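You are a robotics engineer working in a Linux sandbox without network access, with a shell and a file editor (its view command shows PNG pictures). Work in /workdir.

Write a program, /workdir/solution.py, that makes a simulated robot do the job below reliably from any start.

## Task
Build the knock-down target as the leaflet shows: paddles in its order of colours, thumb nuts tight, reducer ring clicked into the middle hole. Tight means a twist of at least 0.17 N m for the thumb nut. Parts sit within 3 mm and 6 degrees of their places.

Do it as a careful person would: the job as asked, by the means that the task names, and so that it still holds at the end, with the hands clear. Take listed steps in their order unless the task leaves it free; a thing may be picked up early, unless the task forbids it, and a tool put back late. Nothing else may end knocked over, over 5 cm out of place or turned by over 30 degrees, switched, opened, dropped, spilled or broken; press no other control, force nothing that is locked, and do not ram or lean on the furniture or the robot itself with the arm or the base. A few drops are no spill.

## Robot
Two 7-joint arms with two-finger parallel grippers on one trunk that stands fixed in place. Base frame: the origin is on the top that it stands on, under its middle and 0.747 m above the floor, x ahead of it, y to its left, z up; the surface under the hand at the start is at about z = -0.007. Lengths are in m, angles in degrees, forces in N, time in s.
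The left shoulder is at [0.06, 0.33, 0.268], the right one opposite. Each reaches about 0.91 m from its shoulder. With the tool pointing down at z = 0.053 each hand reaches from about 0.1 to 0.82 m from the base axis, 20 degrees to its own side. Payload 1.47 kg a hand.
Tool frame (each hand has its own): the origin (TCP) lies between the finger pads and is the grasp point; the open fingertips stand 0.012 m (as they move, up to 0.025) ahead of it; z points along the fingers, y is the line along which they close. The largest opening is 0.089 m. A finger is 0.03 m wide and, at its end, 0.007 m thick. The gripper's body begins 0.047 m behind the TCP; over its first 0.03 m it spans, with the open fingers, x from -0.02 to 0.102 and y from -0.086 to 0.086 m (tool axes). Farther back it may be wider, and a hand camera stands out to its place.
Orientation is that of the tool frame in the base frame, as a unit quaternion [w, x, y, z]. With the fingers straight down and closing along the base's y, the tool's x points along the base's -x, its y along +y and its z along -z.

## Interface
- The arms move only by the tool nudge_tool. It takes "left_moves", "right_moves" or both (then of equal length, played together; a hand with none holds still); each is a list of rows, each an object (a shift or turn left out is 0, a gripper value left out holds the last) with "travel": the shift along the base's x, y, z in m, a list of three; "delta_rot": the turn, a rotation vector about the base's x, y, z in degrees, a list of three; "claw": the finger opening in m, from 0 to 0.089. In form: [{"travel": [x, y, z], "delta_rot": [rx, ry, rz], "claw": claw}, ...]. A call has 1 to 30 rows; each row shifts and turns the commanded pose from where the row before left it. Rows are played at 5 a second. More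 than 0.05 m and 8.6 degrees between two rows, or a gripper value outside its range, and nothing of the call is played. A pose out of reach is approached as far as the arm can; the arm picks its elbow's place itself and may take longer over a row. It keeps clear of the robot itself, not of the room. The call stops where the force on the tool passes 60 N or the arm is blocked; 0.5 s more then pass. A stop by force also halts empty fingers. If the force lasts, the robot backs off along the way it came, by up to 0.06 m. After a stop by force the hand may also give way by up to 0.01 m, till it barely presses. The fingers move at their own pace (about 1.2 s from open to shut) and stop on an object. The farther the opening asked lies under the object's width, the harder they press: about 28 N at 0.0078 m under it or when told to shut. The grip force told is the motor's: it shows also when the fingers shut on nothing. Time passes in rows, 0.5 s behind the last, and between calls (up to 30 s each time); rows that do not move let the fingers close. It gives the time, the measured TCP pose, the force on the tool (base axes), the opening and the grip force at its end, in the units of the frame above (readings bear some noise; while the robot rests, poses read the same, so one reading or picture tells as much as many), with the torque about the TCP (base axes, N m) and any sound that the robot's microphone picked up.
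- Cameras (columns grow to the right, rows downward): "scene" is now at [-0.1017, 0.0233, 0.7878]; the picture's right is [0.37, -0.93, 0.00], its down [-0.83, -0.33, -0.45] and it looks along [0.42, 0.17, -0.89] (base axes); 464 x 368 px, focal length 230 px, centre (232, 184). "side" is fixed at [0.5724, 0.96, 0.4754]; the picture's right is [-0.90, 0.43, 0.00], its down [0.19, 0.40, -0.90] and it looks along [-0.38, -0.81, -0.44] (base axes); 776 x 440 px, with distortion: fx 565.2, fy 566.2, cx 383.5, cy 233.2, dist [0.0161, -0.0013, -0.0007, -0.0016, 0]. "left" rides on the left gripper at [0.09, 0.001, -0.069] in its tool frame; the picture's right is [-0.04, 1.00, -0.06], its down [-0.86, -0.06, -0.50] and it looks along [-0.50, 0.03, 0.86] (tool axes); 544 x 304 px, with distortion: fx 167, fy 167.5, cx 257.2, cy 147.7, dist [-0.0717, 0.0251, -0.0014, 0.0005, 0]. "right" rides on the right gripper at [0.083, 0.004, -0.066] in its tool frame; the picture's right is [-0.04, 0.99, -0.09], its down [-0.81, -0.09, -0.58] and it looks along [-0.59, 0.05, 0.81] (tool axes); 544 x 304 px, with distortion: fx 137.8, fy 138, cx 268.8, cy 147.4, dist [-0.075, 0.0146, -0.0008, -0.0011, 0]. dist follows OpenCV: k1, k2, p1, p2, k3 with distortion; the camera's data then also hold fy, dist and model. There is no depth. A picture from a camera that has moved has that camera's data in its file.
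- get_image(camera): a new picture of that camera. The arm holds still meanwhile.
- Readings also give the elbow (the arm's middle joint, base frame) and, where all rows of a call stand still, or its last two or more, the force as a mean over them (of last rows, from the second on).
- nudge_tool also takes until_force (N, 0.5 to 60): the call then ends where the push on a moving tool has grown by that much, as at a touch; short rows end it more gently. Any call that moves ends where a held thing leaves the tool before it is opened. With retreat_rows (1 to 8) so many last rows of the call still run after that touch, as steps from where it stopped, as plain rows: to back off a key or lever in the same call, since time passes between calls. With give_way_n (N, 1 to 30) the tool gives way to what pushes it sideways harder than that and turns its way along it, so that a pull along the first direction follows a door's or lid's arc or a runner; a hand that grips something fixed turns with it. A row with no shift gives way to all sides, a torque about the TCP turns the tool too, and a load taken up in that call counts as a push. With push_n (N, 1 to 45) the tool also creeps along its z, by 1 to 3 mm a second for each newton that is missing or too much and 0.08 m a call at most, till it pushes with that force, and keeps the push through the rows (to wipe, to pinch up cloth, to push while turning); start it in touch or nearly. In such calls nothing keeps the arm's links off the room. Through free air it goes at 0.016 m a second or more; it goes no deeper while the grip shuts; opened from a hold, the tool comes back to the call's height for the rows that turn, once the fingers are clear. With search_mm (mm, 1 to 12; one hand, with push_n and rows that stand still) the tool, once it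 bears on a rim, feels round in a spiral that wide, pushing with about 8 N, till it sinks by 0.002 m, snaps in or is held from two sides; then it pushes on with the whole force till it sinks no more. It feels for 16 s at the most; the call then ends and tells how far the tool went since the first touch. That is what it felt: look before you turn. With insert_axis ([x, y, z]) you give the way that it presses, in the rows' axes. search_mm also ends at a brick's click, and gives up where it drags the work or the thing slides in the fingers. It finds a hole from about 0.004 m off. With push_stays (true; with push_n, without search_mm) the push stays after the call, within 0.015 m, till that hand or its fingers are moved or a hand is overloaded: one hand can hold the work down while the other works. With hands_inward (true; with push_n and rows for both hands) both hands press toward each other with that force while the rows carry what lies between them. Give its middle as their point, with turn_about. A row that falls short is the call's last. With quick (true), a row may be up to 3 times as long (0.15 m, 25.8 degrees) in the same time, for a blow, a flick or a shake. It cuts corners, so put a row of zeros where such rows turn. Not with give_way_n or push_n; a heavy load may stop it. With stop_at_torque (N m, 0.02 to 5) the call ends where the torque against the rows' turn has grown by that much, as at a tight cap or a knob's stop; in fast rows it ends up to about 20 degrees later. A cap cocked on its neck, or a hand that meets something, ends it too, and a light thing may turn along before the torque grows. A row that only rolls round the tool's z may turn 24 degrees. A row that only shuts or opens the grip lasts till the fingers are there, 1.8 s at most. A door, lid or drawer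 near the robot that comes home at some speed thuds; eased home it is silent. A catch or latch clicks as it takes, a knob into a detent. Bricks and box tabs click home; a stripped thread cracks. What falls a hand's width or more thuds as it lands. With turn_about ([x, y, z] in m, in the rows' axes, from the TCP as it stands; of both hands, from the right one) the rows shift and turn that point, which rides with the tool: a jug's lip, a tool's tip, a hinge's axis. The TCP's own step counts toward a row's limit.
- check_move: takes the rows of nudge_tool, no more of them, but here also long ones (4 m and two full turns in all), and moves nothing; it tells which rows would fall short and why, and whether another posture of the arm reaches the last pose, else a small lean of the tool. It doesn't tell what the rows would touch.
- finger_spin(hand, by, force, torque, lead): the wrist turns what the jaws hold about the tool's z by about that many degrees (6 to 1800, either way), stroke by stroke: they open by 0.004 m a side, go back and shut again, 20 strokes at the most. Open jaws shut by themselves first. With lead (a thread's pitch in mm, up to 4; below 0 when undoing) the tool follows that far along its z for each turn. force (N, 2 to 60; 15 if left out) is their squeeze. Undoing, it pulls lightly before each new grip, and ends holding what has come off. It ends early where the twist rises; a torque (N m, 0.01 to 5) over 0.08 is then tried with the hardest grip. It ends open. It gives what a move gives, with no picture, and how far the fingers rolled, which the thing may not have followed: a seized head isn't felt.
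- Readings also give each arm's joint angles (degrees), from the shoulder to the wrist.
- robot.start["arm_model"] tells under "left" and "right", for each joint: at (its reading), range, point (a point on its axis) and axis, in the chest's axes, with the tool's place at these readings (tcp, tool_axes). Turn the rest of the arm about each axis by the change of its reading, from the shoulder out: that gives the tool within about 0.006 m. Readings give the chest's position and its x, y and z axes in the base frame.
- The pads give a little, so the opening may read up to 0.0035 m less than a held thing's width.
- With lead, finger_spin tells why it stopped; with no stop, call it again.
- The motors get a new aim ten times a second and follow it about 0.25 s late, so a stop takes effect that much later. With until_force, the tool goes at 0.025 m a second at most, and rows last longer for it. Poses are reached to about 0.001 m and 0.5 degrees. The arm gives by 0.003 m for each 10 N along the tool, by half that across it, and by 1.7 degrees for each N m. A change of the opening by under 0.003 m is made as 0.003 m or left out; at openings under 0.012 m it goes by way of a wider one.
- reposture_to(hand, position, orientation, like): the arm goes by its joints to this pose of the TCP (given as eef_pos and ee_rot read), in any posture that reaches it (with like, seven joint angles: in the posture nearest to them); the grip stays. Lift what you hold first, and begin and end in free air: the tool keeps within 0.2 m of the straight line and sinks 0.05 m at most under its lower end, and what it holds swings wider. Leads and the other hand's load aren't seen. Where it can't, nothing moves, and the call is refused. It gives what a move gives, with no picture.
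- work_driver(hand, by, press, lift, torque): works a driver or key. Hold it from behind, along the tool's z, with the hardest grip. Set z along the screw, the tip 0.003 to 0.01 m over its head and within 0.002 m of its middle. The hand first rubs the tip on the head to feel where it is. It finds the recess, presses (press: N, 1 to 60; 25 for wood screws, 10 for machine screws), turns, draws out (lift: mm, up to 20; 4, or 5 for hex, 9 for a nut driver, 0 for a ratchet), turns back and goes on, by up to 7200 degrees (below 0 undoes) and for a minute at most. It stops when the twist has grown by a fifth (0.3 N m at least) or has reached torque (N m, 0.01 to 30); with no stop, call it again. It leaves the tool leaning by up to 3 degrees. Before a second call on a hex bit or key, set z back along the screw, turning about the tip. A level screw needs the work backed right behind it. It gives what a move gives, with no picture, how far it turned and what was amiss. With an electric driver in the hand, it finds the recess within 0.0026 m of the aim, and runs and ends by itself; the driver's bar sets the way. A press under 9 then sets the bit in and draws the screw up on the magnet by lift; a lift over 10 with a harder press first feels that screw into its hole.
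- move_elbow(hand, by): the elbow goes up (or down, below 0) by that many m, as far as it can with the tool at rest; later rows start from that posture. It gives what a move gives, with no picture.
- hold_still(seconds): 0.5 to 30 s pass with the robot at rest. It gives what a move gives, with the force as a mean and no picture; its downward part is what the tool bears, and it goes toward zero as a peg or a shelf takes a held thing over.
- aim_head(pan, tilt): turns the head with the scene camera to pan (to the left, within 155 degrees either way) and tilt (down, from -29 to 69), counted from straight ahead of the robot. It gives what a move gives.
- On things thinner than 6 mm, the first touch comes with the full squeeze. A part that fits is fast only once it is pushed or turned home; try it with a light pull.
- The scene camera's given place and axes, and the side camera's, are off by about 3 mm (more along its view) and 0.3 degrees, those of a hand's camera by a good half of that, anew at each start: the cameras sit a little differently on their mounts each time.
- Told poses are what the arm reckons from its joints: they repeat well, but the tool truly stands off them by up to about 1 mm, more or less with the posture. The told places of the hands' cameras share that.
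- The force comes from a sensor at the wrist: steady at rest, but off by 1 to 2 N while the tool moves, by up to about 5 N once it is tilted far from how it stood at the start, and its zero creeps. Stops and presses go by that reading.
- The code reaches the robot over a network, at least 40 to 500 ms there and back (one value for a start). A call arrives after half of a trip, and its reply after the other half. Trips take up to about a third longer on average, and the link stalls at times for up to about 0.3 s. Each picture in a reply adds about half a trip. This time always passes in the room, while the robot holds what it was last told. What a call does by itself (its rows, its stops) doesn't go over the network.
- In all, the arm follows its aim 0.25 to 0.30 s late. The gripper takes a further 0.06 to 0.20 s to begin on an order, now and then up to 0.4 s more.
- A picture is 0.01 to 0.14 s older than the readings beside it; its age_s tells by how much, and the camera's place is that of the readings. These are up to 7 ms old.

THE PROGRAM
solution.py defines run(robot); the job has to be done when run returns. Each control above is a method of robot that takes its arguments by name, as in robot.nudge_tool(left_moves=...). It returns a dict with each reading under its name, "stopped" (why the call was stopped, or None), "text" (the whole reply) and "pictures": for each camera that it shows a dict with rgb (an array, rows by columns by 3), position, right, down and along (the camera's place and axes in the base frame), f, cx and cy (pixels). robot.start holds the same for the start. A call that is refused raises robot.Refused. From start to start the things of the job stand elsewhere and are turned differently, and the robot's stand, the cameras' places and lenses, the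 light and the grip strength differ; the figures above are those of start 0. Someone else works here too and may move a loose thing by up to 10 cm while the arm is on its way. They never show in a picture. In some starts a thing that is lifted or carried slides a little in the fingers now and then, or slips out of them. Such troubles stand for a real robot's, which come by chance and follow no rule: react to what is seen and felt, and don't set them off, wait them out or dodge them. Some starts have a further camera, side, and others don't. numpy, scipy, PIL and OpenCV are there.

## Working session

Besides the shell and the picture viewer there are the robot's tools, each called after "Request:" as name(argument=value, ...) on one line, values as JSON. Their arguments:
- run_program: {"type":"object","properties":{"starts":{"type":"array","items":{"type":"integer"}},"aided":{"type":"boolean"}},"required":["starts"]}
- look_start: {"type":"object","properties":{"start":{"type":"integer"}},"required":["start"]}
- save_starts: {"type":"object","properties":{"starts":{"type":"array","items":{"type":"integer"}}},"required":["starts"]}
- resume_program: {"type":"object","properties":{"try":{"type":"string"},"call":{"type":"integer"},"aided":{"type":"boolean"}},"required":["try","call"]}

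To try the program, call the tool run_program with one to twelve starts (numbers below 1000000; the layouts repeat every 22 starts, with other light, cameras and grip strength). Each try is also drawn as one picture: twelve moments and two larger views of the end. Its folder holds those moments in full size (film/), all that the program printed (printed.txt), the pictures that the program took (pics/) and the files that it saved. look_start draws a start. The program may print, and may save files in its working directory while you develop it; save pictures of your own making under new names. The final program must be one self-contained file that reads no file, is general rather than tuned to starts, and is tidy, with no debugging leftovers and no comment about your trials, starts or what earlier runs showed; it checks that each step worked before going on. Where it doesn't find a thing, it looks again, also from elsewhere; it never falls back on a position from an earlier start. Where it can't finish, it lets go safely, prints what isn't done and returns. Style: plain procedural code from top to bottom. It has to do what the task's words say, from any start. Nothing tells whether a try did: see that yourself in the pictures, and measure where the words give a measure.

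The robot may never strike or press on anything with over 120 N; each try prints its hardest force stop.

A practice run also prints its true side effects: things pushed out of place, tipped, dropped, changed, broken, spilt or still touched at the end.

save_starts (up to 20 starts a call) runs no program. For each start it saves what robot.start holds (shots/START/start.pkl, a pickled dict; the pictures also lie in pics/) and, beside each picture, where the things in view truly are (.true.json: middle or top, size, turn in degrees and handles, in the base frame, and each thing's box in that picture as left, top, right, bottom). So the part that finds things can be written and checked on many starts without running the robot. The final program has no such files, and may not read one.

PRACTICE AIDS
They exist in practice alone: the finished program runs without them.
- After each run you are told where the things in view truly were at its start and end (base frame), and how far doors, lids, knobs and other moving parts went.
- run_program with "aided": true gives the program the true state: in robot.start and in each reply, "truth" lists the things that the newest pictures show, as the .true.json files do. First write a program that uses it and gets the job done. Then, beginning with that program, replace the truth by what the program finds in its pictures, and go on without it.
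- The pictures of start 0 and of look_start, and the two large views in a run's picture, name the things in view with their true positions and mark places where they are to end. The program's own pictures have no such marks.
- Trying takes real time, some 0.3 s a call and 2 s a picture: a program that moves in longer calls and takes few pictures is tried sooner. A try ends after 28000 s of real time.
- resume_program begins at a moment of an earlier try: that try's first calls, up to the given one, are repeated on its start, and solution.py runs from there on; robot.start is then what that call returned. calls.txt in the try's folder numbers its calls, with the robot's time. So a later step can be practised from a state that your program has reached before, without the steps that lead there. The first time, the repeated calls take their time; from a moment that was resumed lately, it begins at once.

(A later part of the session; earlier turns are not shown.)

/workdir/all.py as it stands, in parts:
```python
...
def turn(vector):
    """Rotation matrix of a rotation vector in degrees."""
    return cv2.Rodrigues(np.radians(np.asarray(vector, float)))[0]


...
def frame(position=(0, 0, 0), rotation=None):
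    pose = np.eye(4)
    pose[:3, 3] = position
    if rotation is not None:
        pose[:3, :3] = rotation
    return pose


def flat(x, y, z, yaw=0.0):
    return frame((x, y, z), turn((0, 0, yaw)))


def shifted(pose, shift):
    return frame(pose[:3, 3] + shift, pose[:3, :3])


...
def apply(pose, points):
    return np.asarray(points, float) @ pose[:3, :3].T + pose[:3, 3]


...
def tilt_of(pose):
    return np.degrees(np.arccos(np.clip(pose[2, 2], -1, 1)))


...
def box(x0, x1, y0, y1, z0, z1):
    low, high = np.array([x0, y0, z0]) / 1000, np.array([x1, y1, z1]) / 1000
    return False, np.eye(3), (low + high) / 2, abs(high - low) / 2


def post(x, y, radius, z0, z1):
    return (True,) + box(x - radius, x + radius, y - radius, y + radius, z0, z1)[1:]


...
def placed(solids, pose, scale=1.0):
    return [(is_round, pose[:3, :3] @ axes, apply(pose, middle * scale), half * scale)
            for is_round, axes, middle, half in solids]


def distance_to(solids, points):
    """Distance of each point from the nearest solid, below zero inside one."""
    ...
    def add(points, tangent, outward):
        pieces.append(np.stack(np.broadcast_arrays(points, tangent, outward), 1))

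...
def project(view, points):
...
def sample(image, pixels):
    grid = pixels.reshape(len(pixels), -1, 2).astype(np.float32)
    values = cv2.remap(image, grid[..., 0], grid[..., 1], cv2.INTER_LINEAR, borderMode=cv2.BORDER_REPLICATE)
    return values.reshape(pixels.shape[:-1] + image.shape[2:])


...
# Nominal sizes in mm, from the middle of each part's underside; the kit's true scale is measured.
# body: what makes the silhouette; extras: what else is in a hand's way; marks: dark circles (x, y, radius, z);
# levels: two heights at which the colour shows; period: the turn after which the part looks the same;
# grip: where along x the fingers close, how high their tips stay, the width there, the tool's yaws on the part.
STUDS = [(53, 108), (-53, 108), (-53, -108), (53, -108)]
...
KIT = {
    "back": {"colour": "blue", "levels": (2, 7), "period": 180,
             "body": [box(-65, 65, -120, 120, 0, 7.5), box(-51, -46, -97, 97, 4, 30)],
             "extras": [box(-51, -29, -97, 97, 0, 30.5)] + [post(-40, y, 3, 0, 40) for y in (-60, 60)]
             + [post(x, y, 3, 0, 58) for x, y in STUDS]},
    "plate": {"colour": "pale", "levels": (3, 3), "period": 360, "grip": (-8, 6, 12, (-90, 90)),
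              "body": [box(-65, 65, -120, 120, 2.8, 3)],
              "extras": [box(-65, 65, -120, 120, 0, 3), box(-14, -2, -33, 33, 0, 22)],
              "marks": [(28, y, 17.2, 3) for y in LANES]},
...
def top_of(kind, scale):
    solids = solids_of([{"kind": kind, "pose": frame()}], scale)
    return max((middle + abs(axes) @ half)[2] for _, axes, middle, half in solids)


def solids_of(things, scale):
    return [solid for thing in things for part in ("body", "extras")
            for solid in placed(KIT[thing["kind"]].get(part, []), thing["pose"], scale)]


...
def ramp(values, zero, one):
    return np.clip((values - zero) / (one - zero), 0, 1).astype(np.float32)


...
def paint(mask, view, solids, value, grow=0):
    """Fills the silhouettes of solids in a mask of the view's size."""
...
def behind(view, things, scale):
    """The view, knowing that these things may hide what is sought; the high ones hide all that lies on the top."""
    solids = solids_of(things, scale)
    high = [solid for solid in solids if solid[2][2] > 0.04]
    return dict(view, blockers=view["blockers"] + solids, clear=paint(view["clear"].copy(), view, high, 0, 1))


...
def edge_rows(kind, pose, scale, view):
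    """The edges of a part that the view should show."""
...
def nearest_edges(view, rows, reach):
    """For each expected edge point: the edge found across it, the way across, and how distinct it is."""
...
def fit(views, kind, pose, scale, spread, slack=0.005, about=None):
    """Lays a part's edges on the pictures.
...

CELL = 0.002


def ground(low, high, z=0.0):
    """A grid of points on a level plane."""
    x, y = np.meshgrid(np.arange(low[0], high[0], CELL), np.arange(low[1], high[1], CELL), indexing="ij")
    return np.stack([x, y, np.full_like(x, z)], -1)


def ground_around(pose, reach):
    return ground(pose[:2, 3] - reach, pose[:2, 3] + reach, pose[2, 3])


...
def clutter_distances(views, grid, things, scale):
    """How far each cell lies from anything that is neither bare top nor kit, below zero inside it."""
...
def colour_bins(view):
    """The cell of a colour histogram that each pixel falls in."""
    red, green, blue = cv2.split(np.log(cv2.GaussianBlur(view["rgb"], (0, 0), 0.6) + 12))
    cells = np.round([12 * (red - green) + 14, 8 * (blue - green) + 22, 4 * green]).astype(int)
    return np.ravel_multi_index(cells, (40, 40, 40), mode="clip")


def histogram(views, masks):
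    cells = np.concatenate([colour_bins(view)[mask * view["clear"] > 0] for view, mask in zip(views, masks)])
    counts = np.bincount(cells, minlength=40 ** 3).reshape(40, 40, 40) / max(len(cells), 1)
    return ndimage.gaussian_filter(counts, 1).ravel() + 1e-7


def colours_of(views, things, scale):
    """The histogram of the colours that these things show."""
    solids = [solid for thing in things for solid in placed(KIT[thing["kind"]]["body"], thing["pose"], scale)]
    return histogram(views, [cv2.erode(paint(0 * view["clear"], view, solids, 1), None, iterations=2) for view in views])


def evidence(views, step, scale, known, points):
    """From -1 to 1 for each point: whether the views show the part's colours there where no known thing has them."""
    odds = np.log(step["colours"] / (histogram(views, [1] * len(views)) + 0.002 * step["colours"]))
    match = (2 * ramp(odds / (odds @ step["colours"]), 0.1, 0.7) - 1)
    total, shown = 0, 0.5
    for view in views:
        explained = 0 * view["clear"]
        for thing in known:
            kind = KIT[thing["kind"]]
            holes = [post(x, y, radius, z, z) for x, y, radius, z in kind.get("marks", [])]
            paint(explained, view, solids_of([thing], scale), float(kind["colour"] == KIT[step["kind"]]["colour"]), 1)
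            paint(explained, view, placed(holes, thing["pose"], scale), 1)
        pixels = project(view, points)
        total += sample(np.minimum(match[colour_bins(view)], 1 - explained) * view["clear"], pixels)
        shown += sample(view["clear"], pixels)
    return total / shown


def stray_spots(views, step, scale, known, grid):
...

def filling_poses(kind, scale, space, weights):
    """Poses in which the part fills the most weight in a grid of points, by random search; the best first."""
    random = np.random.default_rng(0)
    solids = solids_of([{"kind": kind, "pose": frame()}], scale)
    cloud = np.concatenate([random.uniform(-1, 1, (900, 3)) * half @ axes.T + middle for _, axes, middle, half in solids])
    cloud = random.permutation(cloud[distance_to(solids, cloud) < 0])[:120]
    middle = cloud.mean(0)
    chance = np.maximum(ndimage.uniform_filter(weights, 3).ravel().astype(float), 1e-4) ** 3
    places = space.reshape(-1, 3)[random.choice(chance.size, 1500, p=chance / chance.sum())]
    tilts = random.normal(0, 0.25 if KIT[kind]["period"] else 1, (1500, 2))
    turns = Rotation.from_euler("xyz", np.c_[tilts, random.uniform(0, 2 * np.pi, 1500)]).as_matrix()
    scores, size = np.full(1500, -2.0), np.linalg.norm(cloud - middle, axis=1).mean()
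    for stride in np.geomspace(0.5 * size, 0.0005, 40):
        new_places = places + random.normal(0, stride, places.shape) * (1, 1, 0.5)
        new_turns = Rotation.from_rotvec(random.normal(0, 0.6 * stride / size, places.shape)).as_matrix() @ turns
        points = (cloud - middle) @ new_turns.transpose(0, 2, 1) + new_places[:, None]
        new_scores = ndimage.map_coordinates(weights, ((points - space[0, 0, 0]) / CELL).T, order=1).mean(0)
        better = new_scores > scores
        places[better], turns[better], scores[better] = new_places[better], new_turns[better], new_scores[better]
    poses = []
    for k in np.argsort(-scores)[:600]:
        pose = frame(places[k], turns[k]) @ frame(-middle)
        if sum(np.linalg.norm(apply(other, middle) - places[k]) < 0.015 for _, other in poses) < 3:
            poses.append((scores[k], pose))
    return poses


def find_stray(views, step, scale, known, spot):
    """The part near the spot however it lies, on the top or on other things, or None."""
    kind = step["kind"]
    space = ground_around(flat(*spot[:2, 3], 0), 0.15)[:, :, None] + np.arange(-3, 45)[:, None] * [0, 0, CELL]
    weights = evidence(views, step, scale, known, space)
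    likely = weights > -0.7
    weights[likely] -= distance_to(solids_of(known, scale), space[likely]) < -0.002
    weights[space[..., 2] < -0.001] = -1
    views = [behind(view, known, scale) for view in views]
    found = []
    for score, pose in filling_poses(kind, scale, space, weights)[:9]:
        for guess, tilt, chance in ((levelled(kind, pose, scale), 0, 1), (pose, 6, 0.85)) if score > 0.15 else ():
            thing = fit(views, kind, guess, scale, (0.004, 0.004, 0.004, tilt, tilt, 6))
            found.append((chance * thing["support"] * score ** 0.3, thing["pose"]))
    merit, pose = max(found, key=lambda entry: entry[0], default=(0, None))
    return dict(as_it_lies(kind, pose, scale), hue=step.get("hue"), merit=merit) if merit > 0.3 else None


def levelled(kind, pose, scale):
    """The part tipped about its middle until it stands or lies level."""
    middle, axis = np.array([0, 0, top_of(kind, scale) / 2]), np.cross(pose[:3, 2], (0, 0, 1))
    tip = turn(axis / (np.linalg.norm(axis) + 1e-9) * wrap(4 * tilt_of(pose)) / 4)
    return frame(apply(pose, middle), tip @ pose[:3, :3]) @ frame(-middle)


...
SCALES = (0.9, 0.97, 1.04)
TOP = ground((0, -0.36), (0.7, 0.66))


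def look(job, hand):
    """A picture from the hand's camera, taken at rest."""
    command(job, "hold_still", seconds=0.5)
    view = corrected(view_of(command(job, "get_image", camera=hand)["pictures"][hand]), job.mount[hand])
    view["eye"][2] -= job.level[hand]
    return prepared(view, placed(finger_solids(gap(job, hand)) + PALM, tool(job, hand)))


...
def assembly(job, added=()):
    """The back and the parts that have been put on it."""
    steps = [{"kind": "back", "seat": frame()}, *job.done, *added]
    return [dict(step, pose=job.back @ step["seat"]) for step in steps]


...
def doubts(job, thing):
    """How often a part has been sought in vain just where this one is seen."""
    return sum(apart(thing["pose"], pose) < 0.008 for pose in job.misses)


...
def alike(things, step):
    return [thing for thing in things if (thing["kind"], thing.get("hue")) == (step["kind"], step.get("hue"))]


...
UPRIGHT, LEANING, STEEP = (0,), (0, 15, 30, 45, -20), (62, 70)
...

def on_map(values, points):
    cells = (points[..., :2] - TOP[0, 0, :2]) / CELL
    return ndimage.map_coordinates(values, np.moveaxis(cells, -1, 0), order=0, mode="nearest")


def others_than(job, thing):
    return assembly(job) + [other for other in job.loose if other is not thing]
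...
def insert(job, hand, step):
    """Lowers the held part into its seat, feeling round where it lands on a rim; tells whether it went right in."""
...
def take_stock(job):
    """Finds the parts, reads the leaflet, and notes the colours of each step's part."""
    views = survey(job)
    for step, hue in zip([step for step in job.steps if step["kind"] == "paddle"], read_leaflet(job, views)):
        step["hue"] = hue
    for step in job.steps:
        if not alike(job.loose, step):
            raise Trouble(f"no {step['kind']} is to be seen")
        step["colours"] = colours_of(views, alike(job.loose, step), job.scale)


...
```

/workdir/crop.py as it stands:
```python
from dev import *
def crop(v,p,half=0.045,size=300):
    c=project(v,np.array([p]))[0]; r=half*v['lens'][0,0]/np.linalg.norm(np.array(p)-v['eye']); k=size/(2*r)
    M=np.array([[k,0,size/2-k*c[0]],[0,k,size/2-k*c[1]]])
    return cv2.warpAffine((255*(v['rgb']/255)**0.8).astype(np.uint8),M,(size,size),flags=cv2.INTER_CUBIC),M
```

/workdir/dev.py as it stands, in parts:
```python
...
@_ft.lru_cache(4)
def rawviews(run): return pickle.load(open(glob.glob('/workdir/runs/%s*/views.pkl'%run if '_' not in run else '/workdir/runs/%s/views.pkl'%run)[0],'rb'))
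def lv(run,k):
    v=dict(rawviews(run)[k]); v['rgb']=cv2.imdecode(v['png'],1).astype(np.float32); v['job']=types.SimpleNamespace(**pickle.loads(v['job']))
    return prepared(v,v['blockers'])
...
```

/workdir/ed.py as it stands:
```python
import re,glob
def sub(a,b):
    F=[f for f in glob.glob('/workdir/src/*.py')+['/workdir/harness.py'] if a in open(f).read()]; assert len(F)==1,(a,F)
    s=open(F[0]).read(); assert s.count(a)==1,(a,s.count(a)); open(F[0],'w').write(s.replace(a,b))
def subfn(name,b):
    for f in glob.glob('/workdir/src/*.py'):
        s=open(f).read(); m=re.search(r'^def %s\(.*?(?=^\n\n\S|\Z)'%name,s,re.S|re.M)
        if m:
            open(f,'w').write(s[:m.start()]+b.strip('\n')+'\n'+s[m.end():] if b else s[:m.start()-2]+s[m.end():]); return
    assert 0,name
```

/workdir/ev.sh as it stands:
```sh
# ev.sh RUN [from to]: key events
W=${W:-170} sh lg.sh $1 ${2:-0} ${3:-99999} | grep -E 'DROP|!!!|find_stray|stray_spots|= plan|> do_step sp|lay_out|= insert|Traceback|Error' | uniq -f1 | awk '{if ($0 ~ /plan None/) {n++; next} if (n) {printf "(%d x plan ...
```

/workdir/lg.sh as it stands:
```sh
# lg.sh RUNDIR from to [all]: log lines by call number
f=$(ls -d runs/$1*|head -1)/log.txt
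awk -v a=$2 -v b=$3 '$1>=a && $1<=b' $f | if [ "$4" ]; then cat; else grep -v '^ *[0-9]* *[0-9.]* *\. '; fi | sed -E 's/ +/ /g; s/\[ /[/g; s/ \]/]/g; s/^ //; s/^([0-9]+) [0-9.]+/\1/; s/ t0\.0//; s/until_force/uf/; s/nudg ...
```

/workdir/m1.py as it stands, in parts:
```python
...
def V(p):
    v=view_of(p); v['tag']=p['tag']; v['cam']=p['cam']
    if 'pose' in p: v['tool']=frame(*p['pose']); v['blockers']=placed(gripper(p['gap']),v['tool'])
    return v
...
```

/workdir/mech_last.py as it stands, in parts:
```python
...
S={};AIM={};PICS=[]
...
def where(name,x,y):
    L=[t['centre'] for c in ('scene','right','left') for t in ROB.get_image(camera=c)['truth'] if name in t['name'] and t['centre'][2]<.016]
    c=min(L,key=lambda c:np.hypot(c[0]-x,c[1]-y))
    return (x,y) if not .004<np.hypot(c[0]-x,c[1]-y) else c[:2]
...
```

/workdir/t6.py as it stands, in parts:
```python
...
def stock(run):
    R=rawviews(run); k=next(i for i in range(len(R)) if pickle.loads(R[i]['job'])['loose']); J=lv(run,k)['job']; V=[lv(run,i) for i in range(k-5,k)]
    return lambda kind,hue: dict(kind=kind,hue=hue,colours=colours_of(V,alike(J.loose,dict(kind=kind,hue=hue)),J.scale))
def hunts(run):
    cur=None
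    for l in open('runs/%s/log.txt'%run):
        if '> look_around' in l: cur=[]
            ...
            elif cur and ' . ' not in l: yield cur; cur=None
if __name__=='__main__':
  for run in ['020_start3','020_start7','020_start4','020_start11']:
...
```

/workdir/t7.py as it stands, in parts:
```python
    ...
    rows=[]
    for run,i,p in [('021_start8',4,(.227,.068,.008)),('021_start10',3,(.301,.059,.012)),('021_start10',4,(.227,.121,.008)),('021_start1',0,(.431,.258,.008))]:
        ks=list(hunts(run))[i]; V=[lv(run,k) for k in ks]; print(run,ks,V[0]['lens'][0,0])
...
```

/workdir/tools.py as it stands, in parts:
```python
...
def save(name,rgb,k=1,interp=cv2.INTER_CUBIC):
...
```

View /workdir/v/a.png

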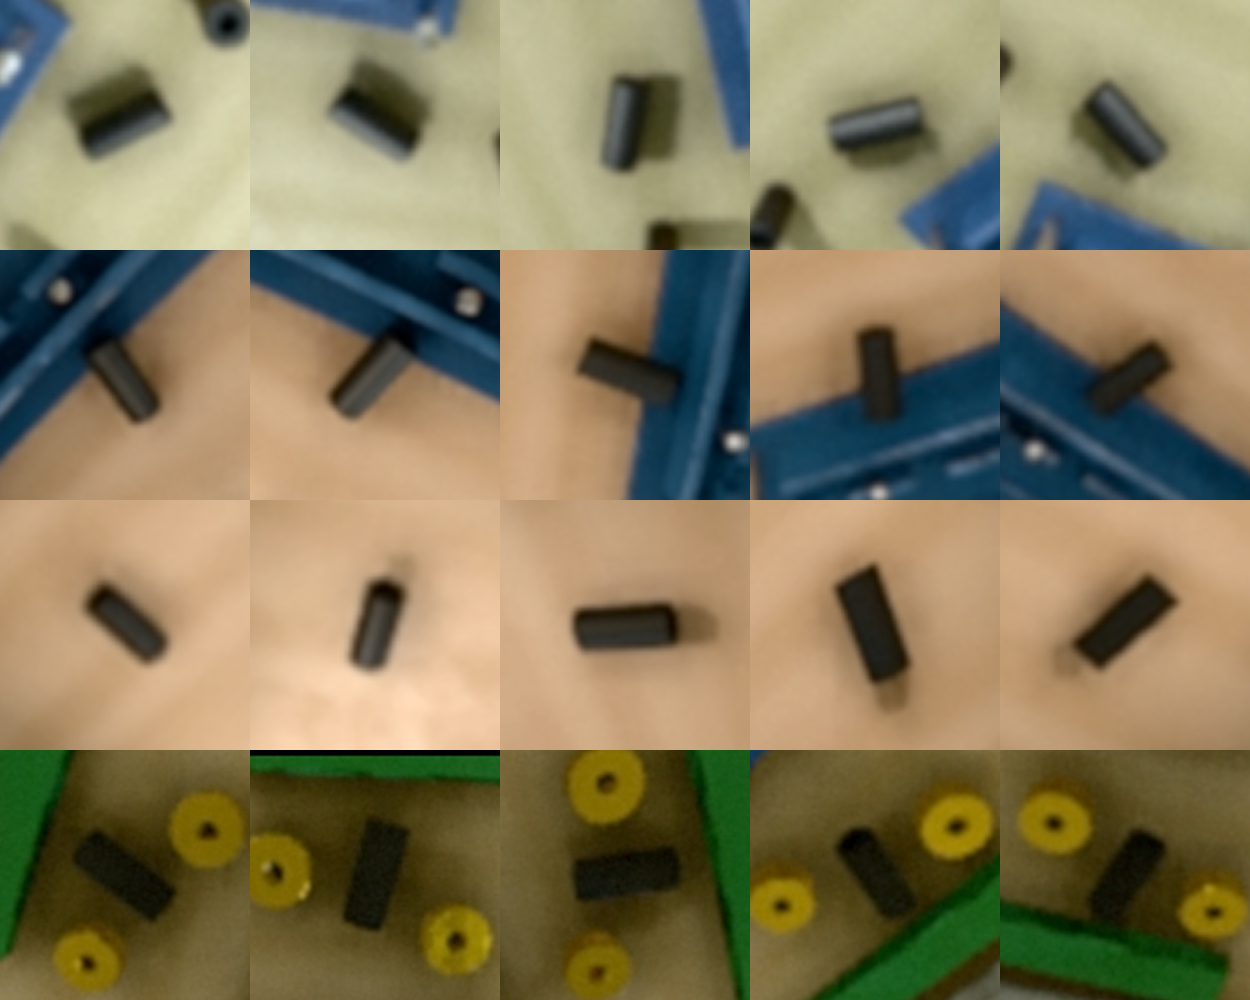

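```bash
cd /workdir && cat > t8.py <<'EOF'
from t6 import *
import dev
for run,i,p in [('021_start8',4,(.227,.068,.008)),('021_start10',3,(.301,.059,.012)),('021_start10',4,(.227,.121,.008)),('021_start1',0,(.431,.258,.008))]:
    ks=list(hunts(run))[i]; V=[lv(run,k) for k in ks]; J=V[0]['job']; S=stock(run)('spacer',None)
    print(run,[t for t in V[2]['truth'] if 'spacer' in t['name'] and t.get('tilt',0)>30])
    spot=V[2]['tool']; known=assembly(J)+J.loose
    space = ground_around(flat(*spot[:2, 3], 0), 0.15)[:, :, None] + np.arange(-3, 45)[:, None] * [0, 0, CELL]
    w=evidence(V,S,J.scale,known,space)
    w[space[..., 2] < -0.001] = -1
    print(' spot',spot[:2,3],' w at true',ndimage.map_coordinates(w,((np.array([p])-space[0,0,0])/CELL).T))
    VB=[behind(v,known,J.scale) for v in V]
    for sc,pose in filling_poses('spacer',J.scale,space,w)[:6]:
        a=fit(VB,'spacer',levelled('spacer',pose,J.scale),J.scale,(.004,.004,.004,0,0,6)); b=fit(VB,'spacer',pose,J.scale,(.004,.004,.004,6,6,6))
        print('  %.2f'%sc,apply(pose,(0,0,.018))*1e3,round(tilt_of(pose)),'| lev %.2f'%a['support'],apply(a['pose'],(0,0,.018))*1e3,'| free %.2f'%b['support'],apply(b['pose'],(0,0,.018))*1e3,round(tilt_of(b['pose'])))
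    odds = np.log(S["colours"] / (histogram(V, [1] * len(V)) + 0.002 * S["colours"])); match = (2 * ramp(odds / (odds @ S["colours"]), 0.1, 0.7) - 1)
    rows=globals().setdefault('rows',[])
    rows.append(np.hstack([crop(dict(v,rgb=np.repeat((match[colour_bins(v)][...,None]+1)*127,3,-1)),p,0.05,200)[0] for v in V]))
save('a',np.vstack(rows))
EOF
python t8.py
```

```text
021_start8 [{'name': 'spacer', 'centre': [0.227, 0.068, 0.007], 'size': [0.017, 0.017, 0.037], 'yaw': -29.0, 'tilt': 90, 'foot_top_z': [-0.003, 0.018]}]
 spot [0.23 0.07]  w at true [0.05]
  0.39 [233.34  65.76   8.83] 86 | lev 0.33 [236.5   63.22   4.14] | free 0.38 [236.77  63.19   3.7 ] 90
  0.38 [233.29  65.59   8.22] 92 | lev 0.31 [236.58  63.16   4.07] | free 0.32 [236.33  63.23   3.65] 95
  0.38 [233.66  66.52   9.51] 88 | lev 0.39 [237.15  63.32   3.83] | free 0.38 [237.21  63.43   3.4 ] 92
021_start10 [{'name': 'spacer', 'centre': [0.458, 0.183, 0.019], 'size': [0.016, 0.016, 0.036], 'yaw': -68.0, 'tilt': 180, 'foot_top_z': [0.001, 0.037]}, {'name': 'spacer', 'centre': [0.302, 0.061, 0.006], 'size': [0.016, 0.016, 0.036], 'yaw': 105.0, 'tilt': 73, 'foot_top_z': [-0.009, 0.021]}]
 spot [0.24 0.05]  w at true [0.08]
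  0.24 [300.88  61.3   11.62] 69 | lev 0.60 [301.14  60.53  12.63] | free 0.38 [300.8   60.99  11.3 ] 71
  0.23 [301.42  60.3   10.64] 71 | lev 0.63 [301.24  60.5   12.4 ] | free 0.38 [300.88  60.75  11.67] 73
  0.23 [301.53  61.21  10.08] 77 | lev 0.57 [301.36  60.68  12.03] | free 0.41 [300.48  59.54  14.91] 77
021_start10 [{'name': 'spacer', 'centre': [0.458, 0.183, 0.019], 'size': [0.016, 0.016, 0.036], 'yaw': -68.0, 'tilt': 180, 'foot_top_z': [0.001, 0.037]}, {'name': 'spacer', 'centre': [0.3, 0.057, 0.006], 'size': [0.016, 0.016, 0.036], 'yaw': 104.0, 'tilt': 73, 'foot_top_z': [-0.009, 0.021]}, {'name': 'spacer', 'centre': [0.227, 0.121, 0.001], 'size': [0.016, 0.016, 0.036], 'yaw': 64.0, 'tilt': 90, 'foot_top_z': [-0.01, 0.011]}]
 spot [0.26 0.02]  w at true [0.22]
  0.20 [225.86 120.38   6.71] 86 | lev 0.87 [226.39 120.57   7.15] | free 0.84 [226.35 120.64   6.97] 86
  0.20 [228.07 119.63   7.94] 87 | lev 0.85 [226.83 120.34   7.19] | free 0.85 [226.92 120.27   7.32] 88
  0.19 [226.76 119.44   7.8 ] 93 | lev 0.85 [226.43 120.52   7.25] | free 0.87 [226.5  120.46   7.41] 92
  0.04 [240.78 120.13  -9.8 ] 149 | lev 0.11 [238.46 118.61 -10.55] | free 0.08 [238.4  121.45  -8.14] 151
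  0.03 [233.16 116.53  -7.89] 163 | lev 0.11 [234.45 116.46  -6.65] | free 0.27 [232.87 118.92  -5.73] 162
  0.03 [237.8  116.3  -11.05] 162 | lev 0.08 [238.51 117.24 -10.99] | free 0.09 [238.21 118.79 -10.69] 162
021_start1 [{'name': 'spacer', 'centre': [0.431, 0.258, 0.002], 'size': [0.017, 0.017, 0.038], 'yaw': 76.0, 'tilt': 90, 'foot_top_z': [-0.009, 0.013]}]
 spot [0.36 0.26]  w at true [0.8]
  0.85 [430.9  258.75   8.04] 94 | lev 0.89 [430.08 258.59   7.75] | free 0.90 [430.07 258.58   7.72] 92
  0.85 [431.73 258.75   8.42] 87 | lev 0.90 [431.62 258.17   7.8 ] | free 0.91 [431.63 258.17   7.7 ] 88
  0.84 [432.44 258.75   8.15] 89 | lev 0.90 [431.6  258.17   7.83] | free 0.91 [431.63 258.16   7.72] 89
  0.57 [422.43 261.55  21.09] 7 | lev 0.26 [420.22 260.89  18.21] | free 0.35 [421.53 261.52  18.95] 8
```

View /workdir/v/a.png

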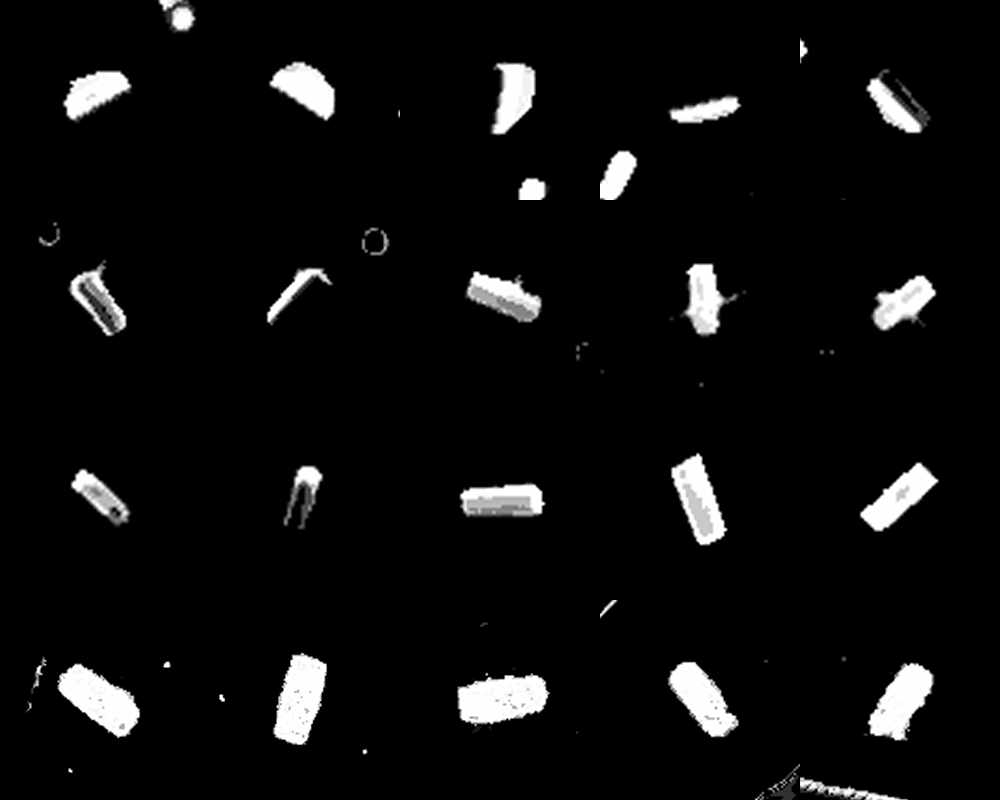

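```bash
cd /workdir
cat > /tmp/e.py <<'EOF'
import sys; sys.path.insert(0,'/workdir')
from ed import *
sub('''             "extras": [box(-51, -29, -97, 97, 0, 30.5)] + [post(-40, y, 3, 0, 40) for y in (-60, 60)]
             + [post(x, y, 3, 0, 58) for x, y in STUDS]},''','''             "extras": [box(-51, -29, -97, 97, 0, 30.5)],
             "trim": [post(-40, y, 3, 0, 40) for y in (-60, 60)] + [post(x, y, 3, 0, 58) for x, y in STUDS]},''')
sub('''"extras": [box(-65, 65, -120, 120, 0, 3), box(-14, -2, -33, 33, 0, 22)],''','''"extras": [box(-65, 65, -120, 120, 0, 3)], "trim": [box(-14, -2, -33, 33, 0, 22)],''')
sub('''for part in ("body", "extras")''','''for part in ("body", "extras", "trim")''')
sub('''# body: what makes the silhouette; extras: what else is in a hand's way; marks: dark circles (x, y, radius, z);
# levels: two heights''','''# body: what makes the silhouette; extras: what else is in a hand's way; trim: the same, but of another colour;
# marks: dark circles (x, y, radius, z); levels: two heights''')
subfn('histogram','''
def histogram(views, masks, blur=1):
    cells = np.concatenate([colour_bins(view)[mask * view["clear"] > 0] for view, mask in zip(views, masks)])
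    counts = np.bincount(cells, minlength=40 ** 3).reshape(40, 40, 40) / max(len(cells), 1)
    return ndimage.gaussian_filter(counts, blur).ravel() + 1e-7
''')
subfn('colours_of','''
def colours_of(views, things, scale):
    """The histogram of the colours that these things show, in more or less light."""
    solids = [solid for thing in things for solid in placed(KIT[thing["kind"]]["body"], thing["pose"], scale)]
    masks = [cv2.erode(paint(0 * view["clear"], view, solids, 1), None, iterations=2) for view in views]
    return histogram(views, masks, BLUR)
''')
sub('''            paint(explained, view, placed(holes, thing["pose"], scale), 1)''','''            paint(explained, view, placed(holes + kind.get("trim", []), thing["pose"], scale), 1, 1)''')
sub('CELL = 0.002\n','CELL = 0.002\nBLUR = (1, 1, 2.5)\n')
EOF
python /tmp/e.py
cat > bench.py <<'EOF'
from t6 import *
import dev,os
def cases(runs):
    out=[]
    for run in runs:
        R=rawviews(run); k=next(i for i in range(len(R)) if pickle.loads(R[i]['job'])['loose']); seen=set()
        for ks in hunts(run):
            J=types.SimpleNamespace(**pickle.loads(R[ks[0]]['job'])); st=J.steps[0]; spot=R[ks[0]]['tool']
            known=assembly(J)+[t for t in J.loose if not(doubts(J,t) and alike([t],st))]
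            T={tuple(t['centre']):t for i in ks for t in R[i]['truth'] or [] if st['kind'] in t['name'].split() and st.get('hue','') in t['name']}.values()
            T=[t for t in T if np.abs(np.array(t['centre'][:2])-spot[:2,3]).max()<.13 and all(np.linalg.norm(o['pose'][:2,3]-t['centre'][:2])>.008 for o in alike(known,st))]
            key=(tuple((spot[:2,3]*50).round()),tuple(sorted(tuple(np.round(t['centre'][:2],2)) for t in T)))
            if key in seen or len(ks)<2: continue
            seen.add(key); out.append((run,k,ks,st,known,spot,T))
    return out
@functools.lru_cache(2)
def stockviews(run,k): return [lv(run,i) for i in range(k-5,k)],lv(run,k)['job']
def one(c):
    run,k,ks,st,known,spot,T=c; SV,J0=stockviews(run,k); V=[lv(run,i) for i in ks]
    st=dict(st,colours=colours_of(SV,alike(J0.loose,st),J0.scale)); cl=clutter_distances(SV,TOP,assembly(J0)+J0.loose,J0.scale)
    r=CALL(V,st,J0.scale,known,spot,cl)
    if not r: return 0,None,None,None
    m=apply(r['pose'],(0,0,top_of(st['kind'],J0.scale)/2))
    if not T: return r['merit'],None,m,r
    t=min(T,key=lambda t:np.linalg.norm(m[:2]-t['centre'][:2]))
    return r['merit'],(np.linalg.norm(m[:2]-t['centre'][:2])*1e3,tilt_of(r['pose']),t.get('tilt',0)),m,r
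CALL=lambda V,st,s,known,spot,cl: find_stray(V,st,s,known,spot)
def report(C):
    for c in C:
        m,e,p,r=one(c); T=c[-1]
        print(c[0],c[2][0],len(c[2]),c[3]['kind'],'T%d'%len(T),'%.2f'%m,e and 'err %.1f tilt %.0f/%d'%e or '',p is not None and ('off %.0f z %.0f'%(1e3*np.linalg.norm(p[:2]-c[5][:2,3]),p[2]*1e3),(p[:2]*1e3).round().tolist()) or '')
if __name__=='__main__':
    report(cases([os.path.basename(d) for a in sys.argv[1:] for d in sorted(glob.glob('runs/%s*'%a))]))
EOF
time python bench.py 021
```

```text
021_start1 28 5 spacer T1 0.83 err 0.3 tilt 90/90 ('off 75 z 8', [431.0, 258.0])
021_start1 72 5 spacer T1 0.90 err 0.6 tilt 90/90 ('off 35 z 7', [431.0, 258.0])
021_start1 108 2 spacer T0 0.33  ('off 39 z 19', [20.0, 5.0])
021_start1 123 5 spacer T1 0.91 err 0.5 tilt 90/90 ('off 36 z 8', [431.0, 258.0])
021_start10 28 5 spacer T1 0.92 err 0.9 tilt 90/90 ('off 76 z 7', [333.0, 275.0])
021_start10 63 5 spacer T1 0.00  
021_start10 68 3 spacer T0 0.00  
021_start10 102 5 spacer T2 0.52 err 0.7 tilt 90/90 ('off 104 z 7', [226.0, 121.0])
021_start10 115 5 spacer T2 0.80 err 0.8 tilt 90/90 ('off 42 z 7', [244.0, 161.0])
021_start10 130 2 spacer T0 0.51  ('off 27 z 31', [30.0, 5.0])
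021_start10 162 5 spacer T0 0.00  
021_start10 181 5 spacer T0 0.00  
021_start2 28 5 spacer T1 0.88 err 0.4 tilt 90/90 ('off 102 z 8', [229.0, 135.0])
021_start2 68 5 spacer T1 0.81 err 0.8 tilt 90/90 ('off 131 z 8', [209.0, 165.0])
021_start2 165 5 spacer T2 0.85 err 0.3 tilt 90/90 ('off 34 z 8', [198.0, 61.0])
021_start2 180 5 spacer T1 0.69 err 0.3 tilt 90/90 ('off 7 z 8', [242.0, 135.0])
021_start2 195 5 spacer T0 0.74  ('off 141 z 8', [190.0, -28.0])
021_start5 28 5 spacer T1 0.67 err 1.3 tilt 90/85 ('off 131 z 8', [211.0, 382.0])
021_start6 48 5 spacer T0 0.32  ('off 180 z 13', [123.0, 269.0])
021_start6 53 5 spacer T1 0.72 err 0.7 tilt 90/90 ('off 67 z 6', [383.0, 321.0])
021_start6 93 3 spacer T1 0.91 err 0.7 tilt 90/90 ('off 45 z 6', [228.0, 251.0])
021_start6 141 5 spacer T1 0.93 err 0.4 tilt 90/90 ('off 3 z 6', [227.0, 251.0])
021_start6 146 5 spacer T2 0.91 err 0.4 tilt 90/90 ('off 126 z 6', [227.0, 251.0])
021_start6 174 5 spacer T1 0.94 err 0.1 tilt 90/90 ('off 3 z 6', [227.0, 251.0])
021_start8 28 5 spacer T1 0.36 err 246.4 tilt 90/90 ('off 160 z 4', [134.0, 296.0])
021_start8 72 5 spacer T1 0.31 err 11.2 tilt 90/90 ('off 6 z 4', [237.0, 64.0])
021_start8 109 5 spacer T1 0.85 err 1.0 tilt 90/90 ('off 58 z 7', [233.0, 290.0])
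021_start8 122 5 spacer T1 0.87 err 0.4 tilt 90/90 ('off 58 z 7', [232.0, 290.0])
021_start8 192 3 spacer T1 0.85 err 0.7 tilt 90/90 ('off 2 z 7', [233.0, 290.0])
021_start8 211 5 spacer T0 0.00  
021_start8 260 5 spacer T1 0.86 err 0.5 tilt 90/90 ('off 83 z 7', [233.0, 290.0])
real	1m2.917s
user	1m10.498s
sys	0m2.374s
```

```bash
cd /workdir && cat > /tmp/e.py <<'EOF'
import sys; sys.path.insert(0,'/workdir')
from ed import *
sub('''def on_map(values, points):
    cells = (points[..., :2] - TOP[0, 0, :2]) / CELL
    return ndimage.map_coordinates(values, np.moveaxis(cells, -1, 0), order=0, mode="nearest")


''','')
sub('''TOP = ground((0, -0.36), (0.7, 0.66))
''','')
sub('''def ground_around(pose, reach):''','''TOP = ground((0, -0.36), (0.7, 0.66))


def on_map(values, points):
    """What a map of the top holds under each point."""
    cells = (points[..., :2] - TOP[0, 0, :2]) / CELL
    return ndimage.map_coordinates(values, np.moveaxis(cells, -1, 0), order=0, mode="nearest")


def ground_around(pose, reach):''')
subfn('evidence','''
def evidence(views, step, scale, known, points):
    """From -1 to 1 for each point: whether the views show the part's colours there where no known thing has them."""
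    odds = np.log(step["colours"] / (histogram(views, [1] * len(views)) + 0.002 * step["colours"]))
    match = 2 * ramp(odds / (odds @ step["colours"]), *RAMP) - 1
    total, shown = 0, 0.5
    for view in views:
        explained = 0 * view["clear"]
        for thing in known:
            kind = KIT[thing["kind"]]
            holes = [post(x, y, radius, z, z) for x, y, radius, z in kind.get("marks", [])]
            paint(explained, view, solids_of([thing], scale), float(kind["colour"] == KIT[step["kind"]]["colour"]), 1)
            paint(explained, view, placed(holes + kind.get("trim", []), thing["pose"], scale), 1, 1)
        pixels = project(view, points)
        total += sample(np.minimum(match[colour_bins(view)], 1 - explained) * view["clear"], pixels)
        shown += sample(view["clear"], pixels)
    return np.where(on_map(step["open_top"], points), total / shown, -1)
''')
sub('BLUR = (1, 1, 2.5)\n','BLUR = (1, 1, 2.5)\nRAMP = (-0.2, 0.6)\n')
sub('''def filling_poses(kind, scale, space, weights):
    """Poses in which the part fills the most weight in a grid of points, by random search; the best first."""
    random = np.random.default_rng(0)
    solids = solids_of([{"kind": kind, "pose": frame()}], scale)
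    cloud = np.concatenate([random.uniform(-1, 1, (900, 3)) * half @ axes.T + middle for _, axes, middle, half in solids])
    cloud = random.permutation(cloud[distance_to(solids, cloud) < 0])[:120]
    middle = cloud.mean(0)
''','''def points_in(kind, scale):
    """Points scattered through a part, in its own frame."""
    random, solids = np.random.default_rng(0), solids_of([{"kind": kind, "pose": frame()}], scale)
    cloud = np.concatenate([random.uniform(-half, half, (900, 3)) @ axes.T + middle for _, axes, middle, half in solids])
    return random.permutation(cloud[distance_to(solids, cloud) < 0])[:120]


def mean_weight(space, weights, points):
    return ndimage.map_coordinates(weights, ((points - space[0, 0, 0]) / CELL).T, order=1, cval=-1).mean(0)


def filling_poses(kind, scale, space, weights):
    """A few poses in which the part fills the most weight in a grid of points, by random search."""
    random, cloud = np.random.default_rng(0), points_in(kind, scale)
    middle = cloud.mean(0)
''')
sub('''        points = (cloud - middle) @ new_turns.transpose(0, 2, 1) + new_places[:, None]
        new_scores = ndimage.map_coordinates(weights, ((points - space[0, 0, 0]) / CELL).T, order=1).mean(0)
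''','''        new_scores = mean_weight(space, weights, (cloud - middle) @ new_turns.transpose(0, 2, 1) + new_places[:, None])
''')
sub('''    poses = []
    for k in np.argsort(-scores)[:600]:
        pose = frame(places[k], turns[k]) @ frame(-middle)
        if sum(np.linalg.norm(apply(other, middle) - places[k]) < 0.015 for _, other in poses) < 3:
            poses.append((scores[k], pose))
    return poses
''','''    best = []
    for k in np.argsort(-scores):
        if len(best) < 6 and scores[k] > 0 and sum(np.linalg.norm(places[best] - places[k], axis=1) < 0.015) < 2:
            best.append(k)
    return [frame(places[k], turns[k]) @ frame(-middle) for k in best]
''')
sub('''    found = []
    for score, pose in filling_poses(kind, scale, space, weights)[:9]:
        for guess, tilt, chance in ((levelled(kind, pose, scale), 0, 1), (pose, 6, 0.85)) if score > 0.15 else ():
            thing = fit(views, kind, guess, scale, (0.004, 0.004, 0.004, tilt, tilt, 6))
            found.append((chance * thing["support"] * score ** 0.3, thing["pose"]))
''','''    found, cloud = [], points_in(kind, scale)
    shifts = [(0, 0, 0), (0.007, 0, 0), (-0.007, 0, 0), (0, 0.007, 0), (0, -0.007, 0)]
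    for pose, shift in itertools.product(filling_poses(kind, scale, space, weights), shifts):
        for guess, tilt, chance in ((levelled(kind, pose, scale), 0, 1), (pose, 6, 0.85)):
            seen = fit(views, kind, shifted(guess, shift), scale, (0.004, 0.004, 0.004, tilt, tilt, 6))
            filled = ramp(mean_weight(space, weights, apply(seen["pose"], cloud)), -0.4, 0.4)
            found.append((chance * seen["support"] * filled, seen["pose"]))
''')
sub('''        step["colours"] = colours_of(views, alike(job.loose, step), job.scale)''','''        step.update(colours=colours_of(views, alike(job.loose, step), job.scale), open_top=job.clutter > 0.004)''')
EOF
python /tmp/e.py; sed -i 's/r=CALL(V,st,/r=CALL(V,dict(st,open_top=cl>.004),/' bench.py; time python bench.py 021
```

```text
021_start1 28 5 spacer T1 0.89 err 0.6 tilt 90/90 ('off 74 z 8', [431.0, 258.0])
021_start1 72 5 spacer T1 0.94 err 0.4 tilt 90/90 ('off 35 z 7', [431.0, 258.0])
021_start1 108 2 spacer T0 0.38  ('off 32 z 29', [27.0, 3.0])
021_start1 123 5 spacer T1 0.98 err 0.5 tilt 90/90 ('off 36 z 8', [431.0, 258.0])
021_start10 28 5 spacer T1 0.99 err 1.0 tilt 90/90 ('off 75 z 7', [333.0, 275.0])
021_start10 63 5 spacer T1 0.46 err 0.7 tilt 90/73 ('off 67 z 12', [302.0, 60.0])
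021_start10 68 3 spacer T0 0.00  
021_start10 102 5 spacer T2 0.87 err 0.7 tilt 90/90 ('off 104 z 7', [227.0, 120.0])
021_start10 115 5 spacer T2 0.96 err 0.8 tilt 90/90 ('off 42 z 7', [244.0, 161.0])
021_start10 130 2 spacer T0 0.45  ('off 31 z 21', [26.0, 5.0])
021_start10 162 5 spacer T0 0.00  
021_start10 181 5 spacer T0 0.00  
021_start2 28 5 spacer T1 0.90 err 0.5 tilt 90/90 ('off 102 z 8', [229.0, 135.0])
021_start2 68 5 spacer T1 0.35 err 9.4 tilt 90/90 ('off 128 z 8', [217.0, 163.0])
021_start2 165 5 spacer T2 0.96 err 0.4 tilt 90/90 ('off 34 z 8', [198.0, 61.0])
021_start2 180 5 spacer T1 0.75 err 0.3 tilt 90/90 ('off 7 z 8', [242.0, 135.0])
021_start2 195 5 spacer T0 0.90  ('off 141 z 9', [190.0, -28.0])
021_start5 28 5 spacer T1 0.91 err 1.3 tilt 90/85 ('off 131 z 9', [211.0, 382.0])
021_start6 48 5 spacer T0 0.00  
021_start6 53 5 spacer T1 0.89 err 0.7 tilt 90/90 ('off 67 z 6', [383.0, 322.0])
021_start6 93 3 spacer T1 1.00 err 0.4 tilt 90/90 ('off 45 z 6', [227.0, 251.0])
021_start6 141 5 spacer T1 0.99 err 0.4 tilt 90/90 ('off 3 z 6', [227.0, 251.0])
021_start6 146 5 spacer T2 0.98 err 0.4 tilt 90/90 ('off 126 z 6', [227.0, 251.0])
021_start6 174 5 spacer T1 0.99 err 0.1 tilt 90/90 ('off 3 z 6', [227.0, 251.0])
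021_start8 28 5 spacer T1 0.39 err 0.8 tilt 90/90 ('off 105 z 8', [227.0, 69.0])
021_start8 72 5 spacer T1 0.00  
021_start8 109 5 spacer T1 0.90 err 0.3 tilt 90/90 ('off 59 z 7', [232.0, 290.0])
021_start8 122 5 spacer T1 0.92 err 0.3 tilt 90/90 ('off 58 z 7', [232.0, 290.0])
021_start8 192 3 spacer T1 0.92 err 1.1 tilt 90/90 ('off 2 z 7', [233.0, 290.0])
021_start8 211 5 spacer T0 0.00  
021_start8 260 5 spacer T1 0.93 err 0.5 tilt 90/90 ('off 83 z 7', [233.0, 290.0])
real	2m3.664s
user	2m13.643s
sys	0m2.335s
```

```bash
cd /workdir && cat > t9.py <<'EOF'
from bench import *
def cropedge(v,thing,scale,p,half=.035,size=240):
    im,M=crop(v,p,half,size); rows=edge_rows(thing['kind'],thing['pose'],scale,v)
    if len(rows)>1:
        f,a,d=nearest_edges(v,rows,2); q=project(v,rows[:,0]); al=max(.8,.0008*v['lens'][0,0]/np.linalg.norm(np.array(p)-v['eye']))
        for x,y,m,dd in zip(q,f,np.linalg.norm(q-f,axis=1),d):
            P=lambda z:tuple(np.round(M@[*z,1]).astype(int).tolist()); c=(255,0,0) if dd<=.15 else (255,0,255) if m>al else (0,255,0)
            cv2.circle(im,P(x),2,c,-1); cv2.line(im,P(x),P(y),c,1)
    return im
if __name__=='__main__':
    rows=[]
    for run,k,p,yaw,tilt in [('021_start8',72,(.2272,.0685,.008),61,90),('021_start10',63,(.302,.0605,.012),15,73),('021_start2',68,(.2085,.1645,.0085),78,90)]:
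        V=[lv(run,i) for i in range(k,k+5)]; s=V[0]['job'].scale
        pose=flat(*p,yaw if tilt==90 else -23)@frame(rotation=turn((0,tilt,0)))@frame((0,0,-.018*s))
        r=fit(V,'spacer',pose,s,(.004,.004,.004,0,0,6)); print(r['support'],(r['pose']-pose)[:3,3]*1e3)
        rows.append(np.hstack([cropedge(v,dict(kind='spacer',pose=pose),s,p) for v in V]))
    ims=[]
    for run in ['021_start1','021_start10','021_start8']:
        R=rawviews(run); k=next(i for i in range(len(R)) if pickle.loads(R[i]['job'])['loose']); SV,J0=stockviews(run,k)
        cl=clutter_distances(SV,TOP,assembly(J0)+J0.loose,J0.scale)
        ims.append(cv2.resize(np.repeat(np.where(cl<0,0,np.clip(100+cl*2000,0,255))[::-1,::-1,None],3,-1).astype(np.uint8),(400,275)))
    save('a',np.vstack(rows+[np.hstack(ims)]))
EOF
python t9.py
```

```text
0.4444444444444444 [ 0.15 -0.05 -0.66]
0.7191780821917808 [-0.02  1.18  0.13]
0.8344370860927153 [ 0.16 -0.15 -0.29]
```

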